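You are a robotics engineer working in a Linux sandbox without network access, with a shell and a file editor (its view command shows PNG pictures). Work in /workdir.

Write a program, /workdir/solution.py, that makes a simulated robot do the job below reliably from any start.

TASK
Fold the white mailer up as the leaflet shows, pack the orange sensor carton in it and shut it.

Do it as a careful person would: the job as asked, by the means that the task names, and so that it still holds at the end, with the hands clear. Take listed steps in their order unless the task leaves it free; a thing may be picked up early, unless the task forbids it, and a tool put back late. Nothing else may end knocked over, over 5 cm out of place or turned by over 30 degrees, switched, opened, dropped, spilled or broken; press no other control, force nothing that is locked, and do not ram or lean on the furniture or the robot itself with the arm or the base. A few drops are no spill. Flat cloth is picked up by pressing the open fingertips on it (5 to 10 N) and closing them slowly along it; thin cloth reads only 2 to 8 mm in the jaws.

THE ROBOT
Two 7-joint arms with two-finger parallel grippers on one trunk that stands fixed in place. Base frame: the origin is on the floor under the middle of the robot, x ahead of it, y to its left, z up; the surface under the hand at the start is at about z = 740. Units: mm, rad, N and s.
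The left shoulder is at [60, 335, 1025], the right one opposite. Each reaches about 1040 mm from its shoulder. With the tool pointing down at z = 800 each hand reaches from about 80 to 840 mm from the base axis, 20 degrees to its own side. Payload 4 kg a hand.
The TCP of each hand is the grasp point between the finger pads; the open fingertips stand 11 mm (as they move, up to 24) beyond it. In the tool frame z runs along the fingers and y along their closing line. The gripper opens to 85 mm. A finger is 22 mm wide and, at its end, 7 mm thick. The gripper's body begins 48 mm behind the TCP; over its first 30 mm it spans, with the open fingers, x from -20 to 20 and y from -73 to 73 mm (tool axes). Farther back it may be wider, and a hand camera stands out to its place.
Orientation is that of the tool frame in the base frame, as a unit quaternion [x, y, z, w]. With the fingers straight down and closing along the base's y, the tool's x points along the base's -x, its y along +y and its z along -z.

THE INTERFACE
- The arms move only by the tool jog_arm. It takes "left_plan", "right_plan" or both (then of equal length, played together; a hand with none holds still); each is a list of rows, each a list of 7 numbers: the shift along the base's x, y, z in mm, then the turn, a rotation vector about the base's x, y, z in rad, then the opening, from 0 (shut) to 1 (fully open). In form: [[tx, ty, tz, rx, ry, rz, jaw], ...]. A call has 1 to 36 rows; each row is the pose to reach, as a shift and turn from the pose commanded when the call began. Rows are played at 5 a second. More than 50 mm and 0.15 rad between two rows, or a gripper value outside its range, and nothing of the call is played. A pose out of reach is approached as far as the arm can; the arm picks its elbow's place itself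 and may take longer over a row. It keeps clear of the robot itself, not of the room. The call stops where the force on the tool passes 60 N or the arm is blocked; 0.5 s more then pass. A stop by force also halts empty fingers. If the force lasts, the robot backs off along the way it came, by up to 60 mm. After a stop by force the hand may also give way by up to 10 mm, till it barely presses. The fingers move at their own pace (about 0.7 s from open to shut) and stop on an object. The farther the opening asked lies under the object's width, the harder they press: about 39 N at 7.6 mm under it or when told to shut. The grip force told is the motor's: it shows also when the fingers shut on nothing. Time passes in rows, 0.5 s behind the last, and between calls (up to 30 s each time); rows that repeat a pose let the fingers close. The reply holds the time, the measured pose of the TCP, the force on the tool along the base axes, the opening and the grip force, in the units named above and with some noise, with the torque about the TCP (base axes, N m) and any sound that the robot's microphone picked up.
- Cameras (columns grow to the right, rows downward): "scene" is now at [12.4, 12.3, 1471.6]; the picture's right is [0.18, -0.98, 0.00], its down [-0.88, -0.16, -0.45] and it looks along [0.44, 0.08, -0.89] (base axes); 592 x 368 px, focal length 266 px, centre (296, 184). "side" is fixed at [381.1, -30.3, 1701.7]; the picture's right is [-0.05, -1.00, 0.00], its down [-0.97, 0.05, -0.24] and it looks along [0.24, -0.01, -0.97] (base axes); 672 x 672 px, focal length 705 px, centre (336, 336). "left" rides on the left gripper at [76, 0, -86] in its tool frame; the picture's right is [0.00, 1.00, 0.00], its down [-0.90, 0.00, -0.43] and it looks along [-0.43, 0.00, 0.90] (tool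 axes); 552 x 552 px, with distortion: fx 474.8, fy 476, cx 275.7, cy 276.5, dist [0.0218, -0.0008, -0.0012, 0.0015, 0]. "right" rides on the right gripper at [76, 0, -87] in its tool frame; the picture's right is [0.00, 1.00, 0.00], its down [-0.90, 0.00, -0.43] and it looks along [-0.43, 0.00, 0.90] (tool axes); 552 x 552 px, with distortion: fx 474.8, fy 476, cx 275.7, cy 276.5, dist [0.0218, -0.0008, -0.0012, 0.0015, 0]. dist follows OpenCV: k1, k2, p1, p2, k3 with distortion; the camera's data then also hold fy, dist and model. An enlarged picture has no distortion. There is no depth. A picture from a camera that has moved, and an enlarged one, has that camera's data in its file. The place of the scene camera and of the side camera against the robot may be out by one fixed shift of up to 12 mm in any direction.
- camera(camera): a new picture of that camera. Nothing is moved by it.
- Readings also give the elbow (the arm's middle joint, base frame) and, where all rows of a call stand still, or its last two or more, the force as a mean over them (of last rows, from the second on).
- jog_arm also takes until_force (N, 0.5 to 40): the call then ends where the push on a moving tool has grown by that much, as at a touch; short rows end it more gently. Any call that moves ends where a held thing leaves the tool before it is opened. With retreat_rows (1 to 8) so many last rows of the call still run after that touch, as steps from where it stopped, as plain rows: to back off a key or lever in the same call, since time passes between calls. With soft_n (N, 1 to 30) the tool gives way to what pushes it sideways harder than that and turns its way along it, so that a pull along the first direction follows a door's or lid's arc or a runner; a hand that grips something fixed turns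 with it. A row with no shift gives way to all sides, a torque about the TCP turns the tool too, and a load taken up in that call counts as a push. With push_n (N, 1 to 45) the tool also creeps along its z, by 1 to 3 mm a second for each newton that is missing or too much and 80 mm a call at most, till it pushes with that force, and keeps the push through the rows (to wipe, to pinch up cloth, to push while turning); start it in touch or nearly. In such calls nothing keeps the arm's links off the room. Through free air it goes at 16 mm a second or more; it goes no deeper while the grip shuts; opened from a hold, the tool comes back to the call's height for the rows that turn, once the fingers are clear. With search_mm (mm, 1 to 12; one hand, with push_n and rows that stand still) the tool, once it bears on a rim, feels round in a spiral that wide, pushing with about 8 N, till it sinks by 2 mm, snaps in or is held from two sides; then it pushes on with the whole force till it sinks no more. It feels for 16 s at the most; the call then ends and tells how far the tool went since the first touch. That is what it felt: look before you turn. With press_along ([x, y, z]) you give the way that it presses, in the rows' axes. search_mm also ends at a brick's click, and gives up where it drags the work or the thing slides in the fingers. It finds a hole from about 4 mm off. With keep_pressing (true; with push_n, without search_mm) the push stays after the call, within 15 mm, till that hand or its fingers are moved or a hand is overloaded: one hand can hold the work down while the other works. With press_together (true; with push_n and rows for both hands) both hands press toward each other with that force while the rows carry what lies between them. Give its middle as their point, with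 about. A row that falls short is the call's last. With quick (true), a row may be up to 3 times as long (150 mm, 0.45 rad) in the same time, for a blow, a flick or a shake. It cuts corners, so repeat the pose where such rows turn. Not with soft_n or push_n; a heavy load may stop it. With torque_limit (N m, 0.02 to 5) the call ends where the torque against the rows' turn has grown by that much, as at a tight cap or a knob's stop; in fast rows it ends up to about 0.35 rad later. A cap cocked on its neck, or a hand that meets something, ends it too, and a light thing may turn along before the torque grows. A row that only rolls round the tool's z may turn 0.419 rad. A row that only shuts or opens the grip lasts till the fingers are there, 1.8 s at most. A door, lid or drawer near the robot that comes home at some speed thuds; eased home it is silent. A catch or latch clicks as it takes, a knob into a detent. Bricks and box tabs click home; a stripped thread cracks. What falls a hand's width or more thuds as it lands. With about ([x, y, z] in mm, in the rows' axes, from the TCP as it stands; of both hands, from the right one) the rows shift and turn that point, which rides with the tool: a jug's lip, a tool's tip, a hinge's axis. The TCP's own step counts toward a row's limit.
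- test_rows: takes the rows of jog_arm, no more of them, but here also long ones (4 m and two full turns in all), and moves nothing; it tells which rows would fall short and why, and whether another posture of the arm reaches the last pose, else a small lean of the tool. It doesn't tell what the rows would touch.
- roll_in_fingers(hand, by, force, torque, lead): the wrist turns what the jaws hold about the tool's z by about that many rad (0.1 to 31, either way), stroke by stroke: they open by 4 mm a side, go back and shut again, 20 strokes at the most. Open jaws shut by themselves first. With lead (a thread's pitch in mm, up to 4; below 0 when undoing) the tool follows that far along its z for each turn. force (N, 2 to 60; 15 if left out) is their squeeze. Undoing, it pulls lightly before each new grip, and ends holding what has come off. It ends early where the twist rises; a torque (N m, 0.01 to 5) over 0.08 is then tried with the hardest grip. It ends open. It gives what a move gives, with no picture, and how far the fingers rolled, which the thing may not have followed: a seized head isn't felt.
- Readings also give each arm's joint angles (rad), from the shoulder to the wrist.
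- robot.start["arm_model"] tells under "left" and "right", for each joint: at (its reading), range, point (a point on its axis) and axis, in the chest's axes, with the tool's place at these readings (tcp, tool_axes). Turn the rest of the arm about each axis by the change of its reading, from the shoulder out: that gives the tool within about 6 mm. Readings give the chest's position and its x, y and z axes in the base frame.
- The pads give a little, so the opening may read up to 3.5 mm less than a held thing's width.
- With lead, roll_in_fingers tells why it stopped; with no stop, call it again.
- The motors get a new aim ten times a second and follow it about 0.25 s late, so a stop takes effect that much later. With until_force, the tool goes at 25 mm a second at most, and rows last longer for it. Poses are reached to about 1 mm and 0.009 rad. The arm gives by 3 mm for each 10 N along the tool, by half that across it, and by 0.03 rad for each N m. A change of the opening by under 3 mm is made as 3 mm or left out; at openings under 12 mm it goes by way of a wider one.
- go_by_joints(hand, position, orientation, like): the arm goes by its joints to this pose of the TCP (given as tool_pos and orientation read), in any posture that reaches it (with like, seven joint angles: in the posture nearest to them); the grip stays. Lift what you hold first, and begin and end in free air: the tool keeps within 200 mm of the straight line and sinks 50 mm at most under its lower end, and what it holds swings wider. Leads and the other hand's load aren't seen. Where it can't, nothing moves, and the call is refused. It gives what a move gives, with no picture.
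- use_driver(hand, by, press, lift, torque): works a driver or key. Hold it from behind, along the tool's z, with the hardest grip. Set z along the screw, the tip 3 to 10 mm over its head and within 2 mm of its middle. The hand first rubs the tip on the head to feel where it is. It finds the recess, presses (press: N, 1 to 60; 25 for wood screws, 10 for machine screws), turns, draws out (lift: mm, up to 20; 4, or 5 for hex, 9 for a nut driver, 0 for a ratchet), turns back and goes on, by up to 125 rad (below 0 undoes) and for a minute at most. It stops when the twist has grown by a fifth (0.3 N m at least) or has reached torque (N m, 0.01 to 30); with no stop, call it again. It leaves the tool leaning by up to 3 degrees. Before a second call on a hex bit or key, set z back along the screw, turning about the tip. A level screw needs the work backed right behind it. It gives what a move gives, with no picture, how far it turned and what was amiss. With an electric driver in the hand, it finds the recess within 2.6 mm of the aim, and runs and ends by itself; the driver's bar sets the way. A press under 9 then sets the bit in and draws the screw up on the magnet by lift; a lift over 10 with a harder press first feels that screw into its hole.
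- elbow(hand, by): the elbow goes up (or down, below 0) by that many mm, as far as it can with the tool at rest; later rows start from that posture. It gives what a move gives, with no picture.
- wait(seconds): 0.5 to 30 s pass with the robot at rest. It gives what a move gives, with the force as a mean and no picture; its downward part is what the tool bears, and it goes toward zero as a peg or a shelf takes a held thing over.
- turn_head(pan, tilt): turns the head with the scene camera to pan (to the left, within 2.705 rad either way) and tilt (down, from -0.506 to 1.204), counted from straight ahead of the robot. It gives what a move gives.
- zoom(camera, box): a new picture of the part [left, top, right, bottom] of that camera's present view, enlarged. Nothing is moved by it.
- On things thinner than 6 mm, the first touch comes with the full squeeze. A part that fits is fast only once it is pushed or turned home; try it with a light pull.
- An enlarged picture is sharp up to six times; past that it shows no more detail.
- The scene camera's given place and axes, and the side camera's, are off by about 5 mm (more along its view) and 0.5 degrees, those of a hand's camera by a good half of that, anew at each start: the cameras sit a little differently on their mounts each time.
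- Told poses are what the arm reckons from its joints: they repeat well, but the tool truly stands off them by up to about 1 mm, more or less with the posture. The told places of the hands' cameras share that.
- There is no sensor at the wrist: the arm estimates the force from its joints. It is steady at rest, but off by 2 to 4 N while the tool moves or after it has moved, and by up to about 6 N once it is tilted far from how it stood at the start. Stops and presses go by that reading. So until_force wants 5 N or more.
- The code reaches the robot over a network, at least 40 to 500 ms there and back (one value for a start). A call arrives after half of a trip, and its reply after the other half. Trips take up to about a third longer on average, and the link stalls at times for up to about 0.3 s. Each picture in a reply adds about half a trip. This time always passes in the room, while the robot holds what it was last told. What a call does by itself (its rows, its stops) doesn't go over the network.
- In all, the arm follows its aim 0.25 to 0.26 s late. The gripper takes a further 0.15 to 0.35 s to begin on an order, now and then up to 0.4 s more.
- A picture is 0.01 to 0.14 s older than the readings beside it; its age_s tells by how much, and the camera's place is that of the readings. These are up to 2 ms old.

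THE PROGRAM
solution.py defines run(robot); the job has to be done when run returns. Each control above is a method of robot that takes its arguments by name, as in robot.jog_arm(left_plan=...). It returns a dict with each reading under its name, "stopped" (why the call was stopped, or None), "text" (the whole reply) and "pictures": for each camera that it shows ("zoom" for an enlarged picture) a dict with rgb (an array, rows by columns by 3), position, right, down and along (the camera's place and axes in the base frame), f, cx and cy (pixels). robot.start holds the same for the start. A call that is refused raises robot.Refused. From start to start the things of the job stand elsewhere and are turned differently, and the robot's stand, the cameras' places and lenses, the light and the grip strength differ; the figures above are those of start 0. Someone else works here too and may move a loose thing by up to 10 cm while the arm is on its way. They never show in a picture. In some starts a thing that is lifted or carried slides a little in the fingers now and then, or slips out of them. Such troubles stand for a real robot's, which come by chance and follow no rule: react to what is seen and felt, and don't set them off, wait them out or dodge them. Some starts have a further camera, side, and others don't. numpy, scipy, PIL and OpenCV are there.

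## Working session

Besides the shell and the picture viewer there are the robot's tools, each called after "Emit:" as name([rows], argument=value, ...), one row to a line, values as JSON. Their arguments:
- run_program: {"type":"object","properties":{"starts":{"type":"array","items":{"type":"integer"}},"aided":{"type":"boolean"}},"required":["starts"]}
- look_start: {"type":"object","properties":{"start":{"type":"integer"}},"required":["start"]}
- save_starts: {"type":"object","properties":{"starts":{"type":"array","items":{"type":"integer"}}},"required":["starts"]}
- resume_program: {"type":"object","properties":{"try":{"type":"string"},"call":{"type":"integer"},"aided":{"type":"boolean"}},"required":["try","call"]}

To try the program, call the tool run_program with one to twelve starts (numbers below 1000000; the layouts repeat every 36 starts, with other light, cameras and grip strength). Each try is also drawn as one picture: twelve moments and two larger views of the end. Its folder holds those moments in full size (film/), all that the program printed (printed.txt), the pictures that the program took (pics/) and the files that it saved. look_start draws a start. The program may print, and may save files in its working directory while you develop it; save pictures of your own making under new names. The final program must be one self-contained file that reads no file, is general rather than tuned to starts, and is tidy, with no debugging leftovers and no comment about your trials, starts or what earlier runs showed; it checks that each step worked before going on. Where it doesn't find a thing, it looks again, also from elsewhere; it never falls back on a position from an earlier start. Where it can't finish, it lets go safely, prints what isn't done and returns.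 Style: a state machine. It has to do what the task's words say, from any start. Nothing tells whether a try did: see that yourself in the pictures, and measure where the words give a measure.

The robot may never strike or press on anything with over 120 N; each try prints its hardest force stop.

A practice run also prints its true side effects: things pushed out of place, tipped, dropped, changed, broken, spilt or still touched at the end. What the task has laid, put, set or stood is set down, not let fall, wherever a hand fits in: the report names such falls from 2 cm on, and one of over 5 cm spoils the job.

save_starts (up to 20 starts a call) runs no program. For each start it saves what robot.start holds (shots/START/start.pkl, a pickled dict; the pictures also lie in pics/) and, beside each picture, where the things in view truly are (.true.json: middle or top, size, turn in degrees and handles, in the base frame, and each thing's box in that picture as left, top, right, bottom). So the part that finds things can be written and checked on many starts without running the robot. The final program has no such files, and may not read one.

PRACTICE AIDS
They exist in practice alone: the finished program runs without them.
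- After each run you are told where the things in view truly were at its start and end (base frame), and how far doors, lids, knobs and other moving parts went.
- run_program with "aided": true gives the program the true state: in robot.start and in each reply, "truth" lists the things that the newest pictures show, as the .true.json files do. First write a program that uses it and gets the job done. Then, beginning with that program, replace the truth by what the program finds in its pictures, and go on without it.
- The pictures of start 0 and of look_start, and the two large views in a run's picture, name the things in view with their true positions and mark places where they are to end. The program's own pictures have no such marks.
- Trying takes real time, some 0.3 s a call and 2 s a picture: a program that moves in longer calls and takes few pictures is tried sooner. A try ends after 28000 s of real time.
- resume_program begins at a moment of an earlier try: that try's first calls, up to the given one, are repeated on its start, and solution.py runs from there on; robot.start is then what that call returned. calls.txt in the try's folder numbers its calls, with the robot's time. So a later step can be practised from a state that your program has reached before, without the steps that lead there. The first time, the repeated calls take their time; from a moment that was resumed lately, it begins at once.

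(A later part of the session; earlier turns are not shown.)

```bash
cd /workdir; cat src/h_job.py
```

```text
# ---------------------------------------------------------------- the job

class State(Enum):
    WITHDRAW = "take the hands clear"
    SURVEY = "find the mailer and the carton"
    INSPECT = "see how the mailer stands"
    PARK = "put the carton out of the way"
    LIFT = "lift a flap"
    STEER = "slide the mailer into reach"
    SWING = "raise the back wall"
    CREASE = "crease a wall till it stands"
    FOLD_EARS = "fold the ears in"
    RAISE_SIDE = "raise a side wall"
    LOCK_SIDE = "roll a side wall over into its slot"
    PACK = "pack the carton"
    BEND_FLAPS = "bend the wings and the tuck flap"
    SHUT = "shut the lid"


MOST_TRIES = 5
WALL = {-1: "front", 1: "back"}
LID_CHAIN = ["back", "lid", "tuck"]
WINGS = [("wing", s) for s in SIDES]


def ears(side):
    return [(f"{name} ear", side) for name in WALL.values()]


def side_chain(side):
    return [(name, side) for name in ("outer", "ridge", "inner")]


def locked_side(side):
    return dict(zip(ears(side) + side_chain(side), (89.5, 89.5, 89.5, 92, 87)))


class Job:
    """Each state is a method. The next state is always the first whose result is not to be seen on the mailer."""

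    def __init__(self, robot):
        self.body = Body(robot)
        self.eyes = Eyes(self.body)
        self.mailer = self.carton = self.planner = self.stations = self.first_flap = self.from_busy = None
        self.parking = self.holder = self.carrier = self.unsure = None
        self.hands_out, self.cramped, self.packed, self.lid_home = True, False, False, False
        self.tries = Counter()

    def pending(self):
        """The states that remain, each with the part that it is about."""
        if self.hands_out:
            yield State.WITHDRAW, ()
        if self.stations is None:
            yield State.SURVEY, ()
            return
        if self.unsure is not None:
            yield State.INSPECT, ()
        mailer = self.mailer
        if self.lid_home and mailer["lid"] > 85:
            return
        parked = self.parking and self.carton.frame.offset(self.parking.frame) < 20
        if self.open_sides() and not parked and self.planner.parked_room(self.carton, self.from_busy) < 5:
            yield State.PARK, ()
        ears_in = [ear for side in SIDES for ear in ears(side) if mailer[ear] > 65]
        slack_walls = [wall for wall in (1, -1)
                       if not ears_in and mailer[WALL[wall]] < (81 if self.tries[State.CREASE, (wall,)] else 86)]
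        station = 0 if slack_walls else 1
        if mailer.frame.offset(self.stations[station]) > (8 if self.cramped else 30):
            if not self.grips():
                yield State.LIFT, (self.first_flap,)
            yield State.STEER, (station,)
        if mailer["front"] < 25:
            yield State.LIFT, ("front",)
        if mailer["back"] < 50:
            if sum(mailer[name] for name in LID_CHAIN) < 30:
                yield State.LIFT, ("tuck",)
            yield State.SWING, ()
        yield from ((State.CREASE, (wall,)) for wall in slack_walls)
        flat_sides = [side for side in self.open_sides() if mailer["outer", side] < 30]
        yield from ((State.FOLD_EARS, (side,)) for side in flat_sides if not set(ears(side)) <= set(ears_in))
        yield from ((State.RAISE_SIDE, (side,)) for side in flat_sides)
        yield from ((State.LOCK_SIDE, (side,)) for side in self.open_sides())
        if not self.packed:
            yield State.PACK, ()
        if not self.tries[State.SHUT, ()] and (min(mailer[wing] for wing in WINGS) < 80 or mailer["tuck"] < 35):
            yield State.BEND_FLAPS, ()
        yield State.SHUT, ()

    def enter(self, state, part):
        if state not in (State.WITHDRAW, State.INSPECT):
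            self.hands_out, self.unsure = True, {}
        getattr(self, state.name.lower())(*part)
        if state in (State.WITHDRAW, State.INSPECT):
            del self.tries[state, part]

    # ------------------------------------------------------------ means

    def open_sides(self):
        """The sides whose wall doesn't stand, or whose tab has not been heard to click home."""
        return [side for earlier, side in enumerate((RIGHT, LEFT))
                if self.mailer["outer", side] < 75 or self.body.clicks <= earlier]

    def grips(self):
        """The flaps that stand up far enough to steer the mailer by."""
        names = ["front", "tuck"] if self.mailer["back"] < 5 else ["front"]
        return [name for name in names if self.mailer[name] > 33]

    def room(self, carrying=False):
        """A function that tells how far balls are from the things on the table."""
        if self.planner is None:
            return lambda balls: over_table(balls) - 150
        table, things = self.planner.table, np.pad(self.mailer.cloud(), ((0, 0), (0, 1)))
        standing = things[things[:, 2] > TABLE_Z + 10]
        if not (carrying or self.packed):
            things = np.r_[things, carton_balls(self.carton)]

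        def room(balls):
            rooms = [ball_gap(balls, things), table.room(balls), over_table(balls)]
            if carrying:
                load = vec((*balls[TIP_BALLS, :3].mean(0), CARTON[0] / 2))
                rooms += [ball_gap(load, standing), table.room(load), table.inside[table.cells(load)].min()]
            return min(rooms)

        return room

    def travel(self, side, pose):
        carrying = self.carrier == side
        self.body.travel({side: pose}, self.room(carrying), low=carrying)

    def expect(self, bends):
        """Notes hinges that are about to be bent, so that they are measured afterwards."""
        self.unsure = {name: self.mailer[name] for name in bends} | self.unsure
        self.mailer = self.mailer.bent(bends)

    def look(self, *hinges):
        self.mailer = self.eyes.glance(self.mailer, hinges)

    def poses(self, stance, *keys):
        return [stance.pose(self.mailer.frame, *key) for key in keys]

    def move(self, stance, *keys, step=30):
        self.body.go(stance.side, self.poses(stance, *keys), step)

    def creep(self, stance, *keys, step=8):
        """Moves through the keys, and lets arm and fingers come to rest at each."""
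        for key in keys:
            self.move(stance, key, key, step=step)

    def approach(self, stance, *key):
        self.travel(stance.side, stance.pose(self.mailer.frame, *(key or stance.keys[0])))

    def check_grip(self, side, thickness, what, slack=3.5):
        if not -2 < self.body.width(side) - thickness < slack:
            raise Setback(f"the fingers don't have {what}")

    def choose(self, workers, holders):
        _, worker, holder = self.planner.pair(self.mailer.frame, workers, holders)
        if worker is None:
            raise OutOfReach("the hands can't get at the mailer")
        return worker, holder

    def hold_down(self, holder, force):
        self.approach(holder)
        self.look()
        self.holder = holder.side
        self.move(holder, (12,), (2,), step=25)
        self.body.bear_down(holder.side, force)
        self.look()

    def hold_front_wall(self, holder, depth):
        self.approach(holder)
        self.look()
        self.holder = holder.side
        self.move(holder, (70, 30), (depth, 30), (depth, 12), (depth,), (depth,), step=20)
        self.check_grip(holder.side, CARD, "the front wall")
        self.body.bear_down(holder.side, 22)
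        self.look()

    def gripping(self, side):
        return self.carrier == side or (self.body.holds(side) and self.body.width(side) < 30)

    def let_go(self, side):
        """Eases off, opens if something is between the fingers, and backs out along them."""
        body = self.body
        body.settle(side)
        way = [raised(body.aim[side], 7)]
        if self.gripping(side):
            way += [way[0]._replace(jaw=min(body.width(side) + 25, FULL_OPENING))] * 3
        way += [raised(way[-1], 10)]
        self.carrier = None if self.carrier == side else self.carrier
        with suppress(OutOfReach):  # as far back as the arm goes
            body.go(side, way + [way[-1]._replace(at=way[-1].at - way[-1].axes[:, 2] * 80)])

    def give_up(self):
        """The hands are clear by now, unless that is what failed."""
        for side in filter(self.gripping, SIDES):
            with suppress(Setback):
                self.let_go(side)

    def pick_carton(self, side, camera):
        before = self.carton
        for rise in (70, 230):
            self.travel(side, grasp_pose(before, camera, rise, 70))
            if carton := self.eyes.carton(self.mailer, before, side):
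                break
        self.carton = carton or before
        if rise > 70 or carton.frame.offset(before.frame) > 30:
            raise Setback("the carton is no longer where it was")
        self.body.go(side, [grasp_pose(self.carton, camera, 25, 70)], 20)
        if not self.body.go(side, [grasp_pose(self.carton, camera, 0, 70)], 5, until_force=10):
            raise Setback("the fingers came down on something")
        self.body.go(side, [grasp_pose(self.carton, camera, 0)] * 2)
        self.check_grip(side, self.carton.size[1], "the carton")
        self.carrier = side
        self.body.go(side, [grasp_pose(self.carton, camera, 15)])
        self.check_grip(side, self.carton.size[1], "the carton")

    def put_carton(self, side, camera, place, floor=0):
        """Sets the carried carton down from just above its place."""
        width = place.size[1]
        self.check_grip(side, width, "the carton any more")
        self.body.go(side, [grasp_pose(place, camera, floor + 7)], 12)
        self.body.go(side, [grasp_pose(place, camera, floor)], 4)
        self.check_grip(side, width, "the carton any more")
        self.body.go(side, [grasp_pose(place, camera, rise, width + 8) for rise in (floor, floor, floor + 57)], 15)
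        self.carton, self.carrier = place, None

    def drag_up(self, name, lifter, dwell):
        """Breaks a flat flap's crease: the fingers push against its edge and take it up by friction."""
        flap, body = FLAPS[name], self.body
        self.approach(lifter)
        self.move(lifter, (flap.length + 5, 0, 8))
        self.move(lifter, (flap.length + 4, 0), step=5)
        idle, depth = body.read(lifter.side, "ft_force"), 7
        self.expect({name: 45 + dwell})
        for angle in (0, 0, 0, 4, 7):
            self.move(lifter, (flap.length - depth, angle), step=5)
            push = (body.read(lifter.side, "ft_force") - idle) @ self.mailer.frame.turn @ flap.out
            depth = min(depth + np.clip((0.94 * flap.push - push) * 0.6, 0, 5), 22)
        arc = [(flap.length - depth * np.interp(angle, (30, 60, 90), (1, 0.8, 0.6)), angle) for angle in range(10, 91, 5)]
        self.move(lifter, *arc, step=6)
        body.wait(dwell)
        self.move(lifter, (flap.length + 15, 90), step=8)

    def fold_ear(self, wall, side):
        folder, ear = ear_folder(wall, side), (f"{WALL[wall]} ear", side)
        self.approach(folder, 150, 96, 12, 30)
        self.move(folder, (150, 96, 12), (114, 96), (114, 80), step=20)
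        self.expect({ear: 90, WALL[wall]: self.mailer[WALL[wall]]})
        self.move(folder, (114, 50), (111, 35), (102, 27, 35, 1), (94, 25, 38, 3), (85, 27, 36, 4), step=8)
        self.move(folder, (78, 29, 30, 4), (70, 31, 24, 4), (62, 33, 21, 4), step=6)
        self.move(folder, (57, 42, 11, 4), *[(57, 48, 4, 4)] * 2, step=6)
        self.move(folder, (57, 40, 13, 4), (60, 33, 20, 4), (72, 27, 27, 4), (90, 26), (150, 26), step=8)

    def pinch_wing(self, side):
        """Sweeps a wing round and pinches it flat against the lid, which the hand then holds."""
        folder = wing_folder(side)
        self.approach(folder)
        self.move(folder, (106, 75), step=20)
        self.expect({("wing", side): 103, "lid": 0})
        self.move(folder, (106, 50), (102, 36), (92, 29), (77, 26), step=8)
        self.move(folder, (66, 27, 27), (54, 33, 21), step=6)
        self.move(folder, (49, 42, 11), (49, 48, 4), (49, 48, 4), step=6)
        self.check_grip(side, 2 * CARD + 1, "the wing and the lid")

    def free_wing(self, side):
        self.move(wing_folder(side), (49, 40, 15), (52, 33, 23), (64, 27, 30), (82, 26, 34), (150, 26, 34), step=12)

    # ------------------------------------------------------------ states

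    def withdraw(self):
        body = self.body
        if self.carrier is not None and body.holds(self.carrier):
            body.settle(self.carrier)
            aim = body.aim[self.carrier]
            body.go(self.carrier, [raised(aim, TABLE_Z + 30 - aim.at[2])], 8, until_force=8)
        for side in sorted(SIDES, key=lambda s: s == self.holder):
            if self.planner and (self.gripping(side) or self.room()(hand_balls(body.pose(side))) < 12):
                self.let_go(side)
        self.holder = None
        body.travel({side: rest_pose(side) for side in SIDES}, self.room())
        self.hands_out = False

    def survey(self):
        body, eyes = self.body, self.eyes
        self.planner = None
        self.mailer, self.carton = eyes.things()
        self.planner = Planner(body.arms, Table(eyes.view(eyes.TABLE), self.mailer, self.carton))
        middle = self.mailer.frame.to_base(PIVOT)
        side, hand_views = LEFT if middle[1] > 0 else RIGHT, []
        for camera in (-EY, EX, EY):
            self.travel(side, self.planner.viewpoint(side, middle, camera, 60, 205))
            hand_views.append(eyes.hand_view(side))
        self.withdraw()
        self.mailer = eyes.calibrate(self.mailer, side, hand_views)
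        self.carton = eyes.carton(self.mailer, self.carton) or self.carton
        self.planner = planner = Planner(body.arms, Table(eyes.view(eyes.TABLE), self.mailer, self.carton))
        first = planner.wall_station()
        second = planner.side_station(first)
        self.first_flap = planner.first_flap(self.mailer, first)
        self.from_busy = planner.busy_area(self.mailer, self.first_flap, first, second)
        self.stations = first, second

    def inspect(self):
        """The head and a hand look in turn until one is sure. Only from the side does a lid show that it is ajar."""
        doubts = self.tries[State.INSPECT, ()] - 1
        side = self.eyes.hand if self.lid_home or doubts % 2 else None
        if side:
            self.hands_out = True
            self.travel(side, self.planner.viewpoint(side, self.mailer.frame.origin, -side * EY, 170, 250 + 15 * doubts))
        self.mailer = self.eyes.mailer(self.mailer, self.unsure, side, 0.7 - 0.03 * doubts - 0.1 * self.lid_home)
        for locked in set(SIDES) - set(self.open_sides()):
            self.mailer = self.mailer.bent(locked_side(locked))
        if not self.packed and (carton := self.eyes.carton(self.mailer, self.carton)):
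            inside = np.abs(self.mailer.frame.from_base(carton.frame.origin)[:2]) < (40, 30)
            self.carton, self.packed = carton, inside.all() and not self.open_sides()
        self.unsure = None

    def park(self):
        place = self.planner.parking(self.carton, self.from_busy)
        _, side, camera = self.planner.grasp([self.carton, place])
        self.pick_carton(side, camera)
        self.travel(side, grasp_pose(place, camera, 15))
        self.put_carton(side, camera, place)
        self.parking = place

    def lift(self, name):
        worker, holder = self.choose(*lift_stances(name))
        self.hold_down(holder, 35)
        self.drag_up(name, worker, dwell=5)

    def steer(self, station):
        carton = None if self.packed else self.carton
        steering = self.planner.steering(self.mailer, self.grips(), self.stations[station], carton)
        if steering is None:
            raise Setback("no hand can steer the mailer")
        name, pincher, frames = steering
        length, bend, foot = FLAPS[name].length, self.mailer[name], 19

        def astride(angle, z, spare=0):
            """The fingers at the flap's foot and at its edge, when it stands at this angle."""
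            return (length + foot) / 2 * cosd(angle), z, (length - foot) * abs(cosd(angle)) + PINCH + spare

        angles, low = np.arange(bend, 85, 13), foot * sind(bend) + 1.5
        self.approach(pincher, *astride(bend, low + 70, 26))
        self.look()
        self.expect({name: max(bend, 47)})
        self.move(pincher, astride(bend, low, 26), step=20)
        self.creep(pincher, *[astride(angle, low) for angle in angles], (0, low), (0, low))
        self.check_grip(pincher.side, CARD, "the flap", 7)
        high = self.body.pose(pincher.side).at[2] - pincher.pose(frames[0], 0, 0).at[2] + 1
        self.move(pincher, (0, high))
        self.body.go(pincher.side, [pincher.pose(frame, 0, high) for frame in frames[1:]], 20)
        self.mailer, self.cramped = self.mailer.moved(frames[-1]), False
        self.creep(pincher, *[astride(angle, high) for angle in angles[::-1]], astride(bend, high, 26))
        self.move(pincher, astride(bend, high + 70, 26))

    def swing(self):
        swinger, holder = self.choose(*swing_stances())
        self.hold_down(holder, 30)
        start = max(self.mailer["back"], 0)
        self.approach(swinger, start, 70, 85, 18)
        self.move(swinger, (start, 70, 40, 18), (start, 70, 18, 18), (start, 20, 18, -8), (start, 10, 18, -2),
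                  (start,), (start,), step=10)
        self.check_grip(swinger.side, CARD, "the tuck flap")
        self.expect({"back": 79, "lid": 2, "tuck": 2, "front": self.mailer["front"]})
        with suppress(OutOfReach):  # creasing makes up for a short swing, whereas a long one bends the lid
            self.move(swinger, *[(angle,) for angle in np.linspace(5, 143, 29) if angle > start], step=14)
        self.body.wait(6)
        _, y, z = self.mailer.frame.from_base(self.body.pose(swinger.side).at)
        self.move(swinger, *[(angle,) for angle in range(130, 84, -15) if angle < deg(np.arctan2(z - 42, y - 51.5))])
        self.move(swinger, *[(85, 50)] * 3, (85, 50, 70))

    def crease(self, wall):
        """Card springs back, so a wall is folded far over and held there."""
        def on_wall(angle):
            return 51.5 + 44 * cosd(angle) + 1.5 * sind(angle), 1.5 + 44 * sind(angle) - 1.5 * cosd(angle)

        pusher, holder = self.choose(*push_stances(wall))
        self.hold_down(holder, 30)
        outside = (wall * self.mailer.frame.from_base(self.mailer.cloud())[:, 1]).max() + 36
        high, farthest = pusher.keys[0][1], 159 - wall + 2 * self.tries[State.CREASE, (wall,)]
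        start = min(self.mailer[WALL[wall]], 60)
        self.approach(pusher, outside, high)
        self.move(pusher, (outside, min(on_wall(start)[1], 34)))
        self.expect({name: self.mailer[name] for name in ["front"] + LID_CHAIN})
        self.expect({WALL[wall]: 91} | {(f"{WALL[wall]} ear", side): -20 for side in SIDES})
        self.move(pusher, *map(on_wall, np.linspace(start, 135, 8)), step=10)
        self.move(pusher, *map(on_wall, (145, 152, 157, farthest)), step=3)
        self.body.wait(11)
        self.move(pusher, *map(on_wall, (150, 135, 120, 105, 90)), step=15)
        self.move(pusher, (outside, 45), (outside, high))

    def fold_ears(self, side):
        self.hold_down(floor_holder(-side), 25)
        for wall in WALL:
            if self.mailer[f"{WALL[wall]} ear", side] < 65:
                self.fold_ear(wall, side)

    def raise_side(self, side):
        def on_arc(angle, opening=PINCH, depth=20, out=0):
            return 59.5 * cosd(angle) - 58.5 + out, 1.5 + 59.5 * sind(angle) + depth, opening

        name = ("inner", side)
        self.hold_down(floor_holder(-side), 28)
        if roll(self.mailer, side) < 25:
            self.drag_up(name, lifter(name, side), dwell=0.5)
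        fingers, start = pincher(name, side, -side, vec(0, -12, 0)), max(self.mailer["outer", side], 0)
        self.approach(fingers, *on_arc(start, 78, 85, 27))
        self.move(fingers, on_arc(start, 78, 45, 27), on_arc(start, 78, 9, 27), on_arc(start, 50, 12, 11),
                  on_arc(start, 24, 20, -8), on_arc(start, 10, 20, -3), *[on_arc(start, PINCH, 20, -0.5)] * 2, step=10)
        self.check_grip(side, CARD, "the side wall")
        self.expect({("outer", side): 46, ("ridge", side): 0, name: 27})
        self.move(fingers, *[on_arc(angle) for angle in range(10, 91, 10) if angle > start], step=8)
        self.body.wait(3)
        self.move(fingers, on_arc(70), on_arc(50), *[on_arc(50, 44, 20, 8)] * 3, on_arc(50, 44, 75, 8))

    def lock_side(self, side):
        presser, roller = ridge_presser(side), wall_roller(side)
        self.hold_front_wall(wall_holder(-side), 32)
        if roll(self.mailer, side) < 60:
            self.approach(presser)
            self.move(presser, (185, 84), (125, 84), (100, 68), (88, 67))
            self.expect(dict(zip(side_chain(side), (52, 55, 27))))
            self.creep(presser, (85, 63), (81, 58), (78, 53), (78, 48))
            self.body.wait(6)
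            self.move(presser, (82, 58), (95, 70), (140, 90), (170, 130), step=12)
        sprung = dict(zip(side_chain(side), (52, 55, 64)))
        self.approach(roller)
        self.move(roller, (160, 74, 62, 25))
        self.expect(sprung)
        self.move(roller, (100, 76, 62, 25), (80, 74, 62, 25), (58, 64, 62, 25), step=8)
        self.creep(roller, (58, 60, 52, 20), (58, 45, 50), (57, 43, 45), (56, 42, 38), (56, 26, 38), (61, 22, 30), (71, 21, 20))
        clicks = self.body.clicks
        for _ in range(3):  # pinch the walls together, press the mailer flat, then ease off and stroke the tab down
            self.creep(roller, (77, 22, 14), (80, 24, 10, 0, 0), (86, 21, 10, 0, 0), (86, 21, 14), (86, 12, 14))
            if self.body.clicks > clicks:
                break
        self.move(roller, (83, 15, 14), (70, 22, 30), (70, 22, 30), (70, 90, 30))
        if self.body.clicks == clicks:
            raise Setback("the tab did not click home")
        self.approach(presser, 82, 95)
        self.move(presser, (82, 64))
        self.move(presser, (82, 48), step=4)
        self.move(presser, (82, 110))
        self.expect(locked_side(side))
        self.unsure = {("outer", side): sprung["outer", side]}

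    def pack(self):
        nearer = LEFT if self.mailer.frame.from_base(self.carton.frame.origin)[0] < 0 else RIGHT
        room, side, camera = self.planner.grasp([self.carton], [nearer])
        if room < 0:
            _, side, camera = self.planner.grasp([self.carton])
        self.hold_front_wall(wall_holder(-side, 51, 58), 45)
        frame = self.mailer.frame

        def place(x, y):
            return self.carton._replace(frame=Frame(*frame.to_base((side * x, y, 0))[:2], frame.yaw))

        self.pick_carton(side, camera)
        self.travel(side, grasp_pose(place(170, -45), side, 15))
        self.check_grip(side, self.carton.size[1], "the carton any more")
        self.expect({"lid": -2, "tuck": -11})
        self.body.go(side, [grasp_pose(place(x, -45), side, 72) for x in (170, 10)])
        self.body.go(side, [grasp_pose(place(10, -1), side, 68)], 12)
        self.put_carton(side, side, place(10, -1), CARD)
        self.body.go(side, [grasp_pose(place(10, -50), side, rise, self.carton.size[1] + 8) for rise in (70, 100)], 15)

    def bend_flaps(self):
        first = min(SIDES, key=lambda side: self.mailer["wing", side] > 40)
        if self.mailer["wing", first] > 40:
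            self.hold_front_wall(wall_holder(-first), 32)
            self.pinch_wing(first)
            self.let_go(-first)
            self.pinch_wing(-first)
        else:
            fingers = wing_folder(first)
            self.approach(fingers, 160, 25, 54)
            self.look("lid")
            self.move(fingers, (52, 25, 54), (52, 44, 15), *[(52, 50, PINCH)] * 2, step=15)
            self.check_grip(first, CARD, "the lid")
            self.pinch_wing(-first)
            self.move(fingers, *[(52, 32, 40)] * 3, (150, 32, 40), step=20)
            self.pinch_wing(first)
        self.holder = first
        self.free_wing(-first)
        bender = tuck_bender(-first)
        self.approach(bender)
        self.expect({"tuck": 52})
        arc = [on_tuck(0, angle, 36)[1:] + (3.5 * cosd(min(angle, 90)), 0) for angle in (0, 15, 30, 45, 60, 75, 90, 108)]
        self.move(bender, (90, 188), arc[0])
        self.move(bender, *arc, step=6)
        self.move(bender, arc[-2], arc[-3], (25, 225), step=15)
        self.free_wing(first)

    def shut(self):
        """The tuck flap is bent well under while the lid comes down, so that it slips in behind the front wall."""
        shutter = lid_shutter(RIGHT)
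        self.hold_down(ridge_holder(LEFT), 25)
        start = self.mailer["lid"]
        way = [on_tuck(max(lid, min(start + 3 * i - 5, 58)), tuck, 28)[1:] + (3.5, 0) for i, (lid, tuck) in enumerate(
            [(-5, 20), (3, 55), (6, 70), (12, 85), (25, 98), (40, 112), (50, 122), (58, 126), (65, 124)])]
        self.approach(shutter, way[0][0], 220)
        self.move(shutter, way[0])
        self.expect({"back": 91, "lid": 91, "tuck": 89})
        self.creep(shutter, *way[1:])
        self.creep(shutter, (-41, 66), (-44, 63), (-47, 61), (-54, 59, 70), (-56, 56, 70), (-56, 53, 70), step=4)
        self.body.wait(6)
        self.move(shutter, (-56, 64, 70), (-56, 85, 70), *[(-30, 85, 0)] * 3, (-30, 66, 0), step=8)
        self.move(shutter, (-30, 53, 0), step=3)
        self.body.wait(6)
        self.lid_home = fingertips(self.body.pose(shutter.side))[:, 2].max() < TABLE_Z + 59
        self.move(shutter, (-30, 66, 0), step=4)
        self.move(shutter, (-30, 220, 0))
        if not self.lid_home:
            raise Setback("the lid did not go all the way down")


def run(robot):
    job = Job(robot)
    while pending := list(job.pending()):
        state, part = pending[0]
        job.tries[state, part] += 1
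        if job.tries[state, part] > MOST_TRIES:
            job.give_up()
            print("Not done:", "; ".join(dict.fromkeys(state.value for state, _ in pending)))
            return
        try:
            job.enter(state, part)
        except Setback as setback:
            print(f"Setback while trying to {state.value}: {setback}")
            job.cramped |= isinstance(setback, OutOfReach) and not job.packed
    print("The carton is packed and the mailer is shut.")
```

```bash
cd /workdir; cat src/f_stance.py src/e_watch.py; cat dev/tail.py; cat dev/build.sh dev/res.py
```

```text
# ---------------------------------------------------------------- hand poses at the mailer

# A stance is one way of putting a hand to a task: pose(frame, *key) gives its poses, keys those worth checking.
Stance = namedtuple("Stance", "side pose keys")
Flap = namedtuple("Flap", "hinge out length opening push")

FLAPS = {"front": Flap(vec(28, -51.5, 0), -EY, 55.2, 0, 16),
         "tuck": Flap(vec(0, 206.1, 0), EY, 48.9, 0, 16),
         **{("inner", s): Flap(vec(s * 146.8, -3, 0), s * EX, 57, 32, 12) for s in SIDES}}
FINGER_HALF_WIDTH = 11


def inward(side, slope):
    """Fingers that point at the mailer from one side and down by this slope."""
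    return vec(-side * cosd(slope), 0, -sind(slope))


def lifter(name, side, camera=1):
    """The side of the upright fingers against a flap's edge, at a radius and angle about its hinge."""
    flap = FLAPS[name]

    def pose(frame, radius, angle, rise=-0.5):
        reach = radius * cosd(angle) + FINGER_HALF_WIDTH
        return frame.tool(flap.hinge + flap.out * reach + EZ * (radius * sind(angle) + rise),
                          -EZ, camera * flap.out, flap.opening)

    return Stance(side, pose, [(flap.length + 5, 0, 70), (flap.length + 5, 0), (flap.length, 90)])


def pincher(name, side, camera, shift=np.zeros(3)):
    """Upright fingers astride a flap, their middle so far out from its hinge."""
    flap = FLAPS[name]

    def pose(frame, out, z, opening=PINCH):
        return frame.tool(flap.hinge + shift + flap.out * out + EZ * z, -EZ, camera * np.cross(EZ, flap.out), opening)

    return Stance(side, pose, [(18, 85, 70), (18, 18, 70), (0, 20)])


def lid_swinger(side):
    """The pinched tuck flap, on its arc about the back wall's hinge."""
    def pose(frame, angle, opening=PINCH, depth=18, out=0):
        lean = np.clip(angle - 100, 0, 20)
        up = vec(0, -sind(lean), cosd(lean))
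        radius = 154.6 + np.interp(angle, (0, 5, 30, 60), (0, 2, 2, 1))
        tip = vec(0, 51.5 + radius * cosd(angle) + out, 1.5 + radius * sind(angle)) + up * depth
        return frame.tool(tip, -up, side * EX, opening)

    return Stance(side, pose, [(0, 70, 85, 18), (0, 70, 18, 18), (30,), (60,), (100,), (125,), (143,)])


def wall_pusher(wall, side):
    """The side of the shut fingers against the outside of the front (-1) or back (+1) wall."""
    along = vec(0, -wall * sind(15), -cosd(15))

    def pose(frame, y, z):
        return frame.tool(vec(side * 28, wall * y, z) + axes(along, wall * EY)[:, 0] * FINGER_HALF_WIDTH,
                          along, wall * EY)

    return Stance(side, pose, [(125, 225 if wall > 0 else 90), (125, 35), (52, 45), (10, 17)])


def ear_folder(wall, side):
    """Level fingers from the side; y is where the pad of the finger nearer to the mailer's middle is."""
    def pose(frame, x, y, opening=32, rise=0):
        return frame.tool((side * x, wall * y, 25 + rise), inward(side, 19), EZ, opening, pad=-wall * EY)

    return Stance(side, pose, [(150, 96, 12), (114, 96), (57, 48, 4)])


def wing_folder(side):
    """Level fingers from the side at the height of the upright lid; y is where the front finger's pad is."""
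    def pose(frame, x, y, opening=32, jaw=None):
        return frame.tool((side * x, y, 117), inward(side, 19), -EZ, opening, pad=-EY, jaw=jaw)

    return Stance(side, pose, [(160, 75), (106, 75), (49, 48, 4)])


def leaning_holders(point, side):
    """Shut fingers on a point of the flat blank, leaning toward their own arm to leave room for the other hand."""
    def stance(swing, camera):
        def pose(frame, rise):
            wrist = heading(rad(swing - side * 90) - frame.yaw)
            return frame.tool(vec(*point, rise + 7 * cosd(50)), -wrist * cosd(50) - EZ * sind(50),
                              camera * side * np.cross(wrist, EZ))
        return Stance(side, pose, [(70,), (0,)])

    return [stance(swing, camera) for camera in (1, -1) for swing in (0, -35, 35)]


def flap_holder(side):
    """Open fingers on the flat side flap."""
    def pose(frame, rise):
        return frame.tool((side * 170, 0, rise + 7 * cosd(60)), inward(side, 60), EZ, 74)

    return Stance(side, pose, [(70,), (0,)])


def floor_holder(side):
    """Shut fingers on the floor between the standing walls, leaning and coming in well clear of the lid."""
    def pose(frame, rise):
        return frame.tool((side * 22, -9 - 0.3 * rise, rise + 2), inward(side, 82) + EY * 0.21, -EY)

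    return Stance(side, pose, [(90,), (0,)])


def wall_holder(side, x=55, slope=77):
    """Fingers astride the front wall, leaning toward their own arm; they keep it from leaning in on the side walls."""
    def pose(frame, z, opening=PINCH):
        return frame.tool((side * x, -51.5 - z * sind(1.5), z), inward(side, slope) + EY * sind(1.5), side * EX, opening)

    return Stance(side, pose, [(110, 30), (32,)])


def ridge_holder(side):
    """Open fingers on the ridge of a finished side wall."""
    def pose(frame, rise):
        return frame.tool((side * 95, -5, 56.5 + rise), inward(side, 68), side * EX, 66)

    return Stance(side, pose, [(70,), (0,)])


def ridge_presser(side):
    """The flat end of the shut fingers across a side wall's ridge."""
    def pose(frame, x, z):
        return frame.tool((side * x, -10, z), vec(0, 0.21, -1), side * EX)

    return Stance(side, pose, [(185, 130), (78, 48)])


def wall_roller(side):
    """Fingers that take a side wall between them; x and z are the inner pad's, and a lean lowers the outer one."""
    def pose(frame, x, z, opening=62, lean=0, jaw=None):
        return frame.tool((side * x, -12, z), inward(side, 90 - lean), -EY, opening, pad=-side * EX, jaw=jaw)

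    return Stance(side, pose, [(160, 135, 62, 25), (160, 70, 62, 25), (56, 26, 38)])


def on_tuck(lid, tuck, radius):
    """Where a fingertip is that touches the outside of the tuck flap, with the back wall upright."""
    return vec(0, 51.5 - 99.6 * sind(lid) - radius * sind(lid + tuck) + 5 * cosd(lid + tuck),
               53 + 99.6 * cosd(lid) + radius * cosd(lid + tuck) + 5 * sind(lid + tuck))


def tuck_bender(side):
    """The shut fingers' tips, upright."""
    def pose(frame, y, z):
        return frame.tool((0, y, z), -EZ, side * EX)

    return Stance(side, pose, [(90, 235), (15, 145)])


def lid_shutter(side):
    """Upright open fingers: the front one guides the tuck flap, the rear one presses the lid; y is the front pad's."""
    def pose(frame, y, z, opening=62):
        return frame.tool((0, y, z), -EZ, side * EX, opening, pad=-EY)

    return Stance(side, pose, [(60, 190), (-56, 53, 70)])


def lift_stances(name):
    """The lifters and holders among which to choose for the front wall or the tuck flap."""
    point = {"front": (28, 24), "tuck": (0, 140)}[name]
    return ([lifter(name, side, camera) for camera in (1, -1) for side in SIDES],
            [stance for side in SIDES for stance in leaning_holders(point, side)])


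def swing_stances():
    return [lid_swinger(side) for side in SIDES], [flap_holder(side) for side in SIDES]


def push_stances(wall):
    return [wall_pusher(wall, side) for side in SIDES], [flap_holder(side) for side in SIDES]


def side_stances(side):
    """What one hand has to reach once the front and back walls stand."""
    return [ear_folder(1, side), ear_folder(-1, side), wing_folder(side), lifter(("inner", side), side),
            floor_holder(side)]


def grasp_pose(carton, camera, rise, jaw=None):
    """Upright fingers across the carton, their tips half way down its sides."""
    tip = EZ * (carton.size[2] - 13 + rise)
    return carton.frame.tool(tip, -EZ, camera * EX, carton.size[1], jaw=jaw or carton.size[1] - 5)


class Eyes:
    """Finds the mailer and the carton, mostly with the head's camera."""

    TILT = 1.02
    TABLE = vec((150, 0, TABLE_Z), (1050, 0, TABLE_Z), (520, -540, TABLE_Z), (520, 540, TABLE_Z))

    def __init__(self, body):
        self.body, self.wide, self.hand = body, None, None
        self.fixes = {camera: np.zeros(6) for camera in ("scene", *SIDES)}

    def turn(self, pan):
        self.body.call("turn_head", pan=pan, tilt=self.TILT)
        self.wide = Camera(self.body.call("camera", camera="scene")["pictures"]["scene"])

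    def view(self, points, border=0):
        """An enlarged view of these points and a border in mm."""
        pixels = self.wide.project(points)
        border *= self.wide.scale(points.mean(0))
        low = np.clip(pixels.min(0) - border, 0, self.wide.size - 40)
        high = np.clip(pixels.max(0) + border, low + 30, self.wide.size)
        picture = self.body.call("zoom", camera="scene", box=[int(v) for v in (*low, *high)])["pictures"]["zoom"]
        return View(Camera(picture, self.fixes["scene"]), np.r_[self.body.balls(LEFT), self.body.balls(RIGHT)])

    def hand_view(self, side):
        pose = self.body.pose(side)
        picture = self.body.call("camera", camera=HAND[side])["pictures"][HAND[side]]
        return View(Camera(picture, self.fixes[side], pose.axes), hand_balls(pose)[FINGER_BALLS])

    def things(self):
        """The flat blank and the carton, wherever they lie."""
        for pan in (0, 0.35, -0.35):
            self.turn(pan)
            score, frame = search_mailer(self.view(self.TABLE), Mailer(Frame(500, 0, 0)), rad(np.arange(0, 360, 6)))
            if score > 0.4:
                blank = fit_frame(self.view(Mailer(frame).cloud(), 25), Mailer(frame), (16, 12, 8, 5, 4))
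                if carton := self.carton(blank, None):
                    return blank, carton
        raise Setback("the flat mailer and the carton are not both to be seen")

    def calibrate(self, blank, side, hand_views):
        """Finds how the head's camera and this hand's really sit, from the blank as both show it."""
        view = self.view(blank.cloud(), 25)
        if fit_frame(view, blank, (16, 12, 8, 5, 4)).frame.offset(blank.frame) > 4:
            raise Setback("the mailer was moved while it was measured")
        scene_fix, hand_fix, blank, share = fit_mounts(view, hand_views, blank)
        if share < 0.7:
            raise Setback("the cameras disagree about the mailer")
        self.hand, self.fixes["scene"], self.fixes[side] = side, scene_fix, hand_fix
        return blank

    def mailer(self, expected, other, side, least_share):
        """The mailer as the head or this hand sees it now; other holds the angles that its hinges may have instead."""
        shapes = [expected] + [expected.bent(other)] * bool(other)
        hinges = [name for name in other if name[0] != "ridge"]
        hand_view = side and self.hand_view(side)

        def fit(frame, names):
            view = hand_view or self.view(np.concatenate([shape.moved(frame).cloud() for shape in shapes]), 40)
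            return fit_mailer(view, [shape.moved(frame) for shape in shapes], names)

        def attempts():
            yield expected.frame, hinges
            view, yaws = hand_view or self.view(self.TABLE), expected.frame.yaw + rad(np.arange(-60, 61, 3))
            frame = max((search_mailer(view, shape, yaws) for shape in shapes), key=lambda entry: entry[0])[1]
            yield frame, hinges
            yield frame, [name for name in HINGES if name[0] != "ridge"]

        for attempt in attempts():
            with suppress(Setback):
                found, share = fit(*attempt)
                if share > least_share:
                    return found
        raise Setback("the mailer is not to be made out")

    def glance(self, expected, hinges):
        """The mailer's exact place while a hand is at it; the named hinges may have given a little."""
        view = self.view(expected.cloud(), 40)
        if len(view.rims(expected)[0]) < 40:
            return expected
        found, share = fit_bends(view, expected, (10, 6, 4, 3, 2), 6, hinges)
        if share < 0.55:
            raise Setback("the mailer is no longer where it was")
        return found

    def carton(self, mailer, last, side=None):
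        """The carton, or None; it is sought where it was last, then all over the view of the head or of this hand."""
        known = (last or mailer).frame
        hand_view = side and self.hand_view(side)
        for anywhere in (False, True)[last is None:]:
            near = spot_carton(hand_view or self.view(self.TABLE), known.origin) if anywhere else known.origin
            if near is None:
                continue
            carton, quality = fit_carton(hand_view or self.view(near[None], 110), mailer, near)
            if quality > 0.75:
                yaw = known.yaw + wrap(2 * (carton.frame.yaw - known.yaw)) / 2
                return carton._replace(frame=Frame(*carton.frame.origin[:2], yaw))
        return None


# ================= development tail (not part of the final program)
import pickle, time as _time
np.set_printoptions(precision=1, suppress=True, linewidth=170)
NAMES = {"front wall": "front", "back wall": "back", "lid": "lid", "tuck flap": "tuck"}
for _s, _w in HAND.items():
    NAMES |= {f"{_w} {a}": (b, _s) for a, b in (("front ear", "front ear"), ("back ear", "back ear"), ("outer wall", "outer"), ("wall top", "ridge"), ("inner wall", "inner"), ("lid wing", "wing"))}
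def short(n): return n[:2] if isinstance(n, str) else "LR"[n[1] > 0] + "".join(w[0] for w in n[0].split())
def show(m, names=None):
    return "@%.0f,%.0f,%.1f " % (*m.frame.place[:2], deg(wrap(m.frame.yaw))) + " ".join(f"{short(n)}={v:.0f}" for n, v in m.bends.items() if (abs(v) > 1.5 if names is None else n in names))
class Dev:
    T = {}; log = None; job = None; fresh = []; state = ""; calls = 0; truth_looks = True
def note(*a): print(*a, file=Dev.log, flush=True)
def true_mailer():
    m = Dev.T["white mailer"]; bends = {NAMES[n]: t["now"] for n, t in Dev.T.items() if n in NAMES}
    rough = Mailer(Frame(*m["centre"][:2], rad(m["yaw"])), bends)
    return rough
def take(reply):
    t = reply.get("truth")
    if t:
        t = t.get("things", []) if isinstance(t, dict) else t
        Dev.fresh = [x["name"].replace("white mailer ", "") for x in t]
        for x in t: Dev.T[x["name"].replace("white mailer ", "")] = x
_call = Body.call
def call(self, control, **kw):
    r = _call(self, control, **kw); take(r); Dev.calls += 1
    if control in ("jog_arm", "wait", "go_by_joints"):
        F = lambda s: HAND[s][0].upper() + "(%.0f %.0f %.0f|%.1f)" % (*self.read(s, "ft_force"), self.width(s))
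        moved = [s for s in SIDES if HAND[s] + "_plan" in kw]
        j = Dev.job; tip = ""
        if j and j.mailer:
            for s in moved:
                p = self.pose(s); tip += " %s%s m%.2f/J%d" % (HAND[s][0], np.round(j.mailer.frame.from_base(p.at + p.axes[:, 2] * tip_length(p.jaw))).astype(int), self.arms[s].margin(self.joints(s)), 1 + np.minimum(self.joints(s) - self.arms[s].limits[:, 0], self.arms[s].limits[:, 1] - self.joints(s)).argmin())
        extra = [l for l in r["text"].split("\n") if l and not l.startswith(("stops so", "clock", "left_", "right_", "chest", "head", "left joints", "right joints"))]
        note(f"  {Dev.calls} {r['clock']:.0f}", F(LEFT), F(RIGHT), tip, (show(true_mailer()) + " t%.0f" % Dev.T["white mailer"]["tilt"]) if Dev.T else "", [e[:110] for e in extra] or "")
    return r
Body.call = call
def record(kind, view, **more):
    p = dict(view.camera.picture); p["rgb"] = cv2.imencode(".png", p["rgb"])[1]
    b = Dev.job.body
    with open("looks.pkl", "ab") as f:
        pickle.dump(dict(kind=kind, pic=p, fix=view.fix, mount=view.camera.mount, balls=view.balls, hand="dist" in p, q={s: b.joints(s) for s in SIDES}, T=dict(Dev.T), fresh=Dev.fresh, state=Dev.state, call=Dev.calls, **more), f)
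_cinit = Camera.__init__
def cinit(self, picture, fix=np.zeros(6), mount=np.eye(3)): _cinit(self, picture, fix, mount); self.fix = fix
Camera.__init__ = cinit
_vinit = View.__init__
def vinit(self, camera, balls):
    _vinit(self, camera, balls); self.balls = balls; self.fix = camera.fix; Dev.views.append(self)
Dev.views = []
View.__init__ = vinit
def watched(kind, method):
    def look(self, expected, other, *more):
        Dev.views = []; t0 = _time.process_time(); prior = dict(place=expected.frame.place, bends=dict(expected.bends), hinges=other if kind == "glance" else dict(other)); Dev.shares = []
        try:
            m = method(self, expected, other, *more); info = ("hand " if more and more[0] else "") + "share " + ",".join("%.2f" % s for s in Dev.shares[-3:]) + " views %d cpu %.1f" % (len(Dev.views), _time.process_time() - t0)
            if Dev.T:
                t = true_mailer(); bad = {short(n): (round(m[n]), round(t[n])) for n in PANELS if abs(m[n] - t[n]) > 6}
                note("  " + kind, "err %.1f,%.1f,%.1f" % (*t.frame.from_base(m.frame.origin)[:2], deg(wrap(m.frame.yaw - t.frame.yaw))), str(bad).replace("'", "").replace(" ", ""), info)
            else: note("  " + kind, show(m), info)
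            return m
        except Setback:
            note("  " + kind, "FAILED", Dev.shares); raise
        finally:
            for v in Dev.views: record(kind, v, **prior)
    return look
_fit_bends = fit_bends
def fit_bends(*a, **k):
    m, s = _fit_bends(*a, **k); Dev.shares.append(round(float(s), 2)); return m, s
_fit_carton = fit_carton
def fit_carton(view, m, near):
    c, q = _fit_carton(view, m, near); t = Dev.T.get("orange sensor carton", {})
    if Dev.state[:4] in ("SURV", "PARK", "PACK") or q < 0.8 or Dev.last_state[:4] in ("PACK", "PARK"):
        record("carton", view, place=m.frame.place, bends=dict(m.bends), last=near); note("  CARTON", c.frame.place[:2], round(deg(c.frame.yaw)), c.size[1], "q %.2f" % q, t.get("centre"), t.get("yaw"))
    return c, q
Eyes.mailer, Eyes.glance = watched("mailer", Eyes.mailer), watched("glance", Eyes.glance)
_fit_mounts = fit_mounts
def fit_mounts(*a):
    r = _fit_mounts(*a); note("  mounts share %.2f" % r[3]); return r
Dev.last_state = ""
_init, _enter = Job.__init__, Job.enter
def init(self, robot):
    Dev.log = open("log.txt", "w"); Dev.job = self; take(robot.start); _init(self, robot)
    if robot.start["clock"] > 0: resume(self)
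def resume(job):
    R = min(RESUME, key=lambda r: abs(r["clock"] - job.body.reading["clock"])); Dev.calls = R["call"]; eyes = job.eyes; eyes.fixes["scene"] = np.array(R["fix"]); eyes.hand = R.get("hand", LEFT); eyes.fixes[eyes.hand] = np.array(R.get("hand_fix", np.zeros(6))); job.body.clicks = R.get("clicks", 0)
    eyes.wide = Camera(job.body.call("camera", camera="scene")["pictures"]["scene"]); v = eyes.view(eyes.TABLE)
    job.mailer = Mailer(Frame(*R["place"]), R["bends"]); job.carton = Carton(Frame(*R["carton"]), CARTON); job.packed = R["packed"]
    job.planner = Planner(job.body.arms, Table(v, job.mailer, job.carton)); job.stations = [Frame(*p) for p in R["stations"]]
    job.first_flap = R["flap"]; job.from_busy = job.planner.busy_area(Mailer(job.stations[0]), job.first_flap, *job.stations); job.hands_out = False
    if R.get("inspect"): job.unsure = {}
def enter(self, state, part):
    main = state not in (State.WITHDRAW, State.INSPECT)
    if main:
        Dev.state = Dev.last_state = state.name + "".join(f" {p}" for p in part)
        if self.stations: note("RESUME", dict(call=Dev.calls, fix=self.eyes.fixes["scene"].round(5).tolist(), hand=self.eyes.hand, hand_fix=self.eyes.fixes[self.eyes.hand].round(5).tolist(), clicks=self.body.clicks, place=self.mailer.frame.place.round(4).tolist(), bends={n: round(float(v), 1) for n, v in self.mailer.bends.items() if v}, carton=self.carton.frame.place.round(3).tolist(), packed=bool(self.packed), stations=[f.place.round(4).tolist() for f in self.stations], flap=self.first_flap))
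        if STOP and Dev.state.startswith(STOP): raise SystemExit
    else: Dev.state = state.name
    note(f"== {Dev.calls} {self.body.reading['clock']:.0f}", Dev.state)
    try: _enter(self, state, part)
    except Setback as e: note("SETBACK", e); raise
    if state is State.SURVEY: note("stations", [f.place for f in self.stations], self.first_flap, *[self.eyes.fixes[k] * ([1] * 3 + [1000] * 3) for k in ("scene", self.eyes.hand)])
    if state is State.INSPECT: note("-> ", Dev.last_state, show(self.mailer), "packed" * bool(self.packed))
Job.__init__, Job.enter = init, enter
_run = run
def run(robot):
    try: _run(robot)
    except SystemExit: pass
    print("t=%.0f" % Dev.job.body.reading["clock"], Dev.last_state, {k[0].name + str(k[1]): v for k, v in Dev.job.tries.items() if v > 1}, show(true_mailer()) if Dev.T else "")
STOP = RESUME = None
def also_by_hand():
    _inspect = Job.inspect
    def inspect(self):
        if self.tries[State.INSPECT, ()] == 1 and Dev.last_state in ("CREASE -1", "RAISE_SIDE -1", "BEND_FLAPS"):
            side = self.eyes.hand
            self.travel(side, self.planner.viewpoint(side, self.mailer.frame.origin, -side * EY, 170, 250))
            with suppress(Setback): self.eyes.mailer(self.mailer, self.unsure, side, 0.3)
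            self.withdraw()
        _inspect(self)
    Job.inspect = inspect
#!/bin/bash
# usage: build.sh [extra python lines appended after the tail]
cd /workdir; for f in src/[a-h]_*.py; do cat $f; echo; echo; done | python3 -c "
import sys,re; print(re.sub(r'\n{4,}','\n\n\n',sys.stdin.read()).rstrip())" > final.py
cat final.py dev/tail.py > solution.py; for l in "$@"; do echo "$l" >> solution.py; done; python3 -m py_compile solution.py && wc -l final.py
# res.py run_start:STATE[:n] ... -> prints RESUME=[...] ; the calls go to stderr
import sys,re
out=[]
for a in sys.argv[1:]:
    run,state,*n=a.split(':'); n=int(n[0]) if n else 1
    L=open(f'/workdir/runs/{run}/log.txt').read().split('\n')
    i=[i for i,l in enumerate(L) if l.startswith('==') and l.split(' ',3)[3].startswith(state)][n-1]
    R=eval(L[i-1][7:]); R['clock']=float(L[i].split()[2]); out.append(R); print(run,R['call'],R['clock'],file=sys.stderr)
print('RESUME='+repr(out))
```

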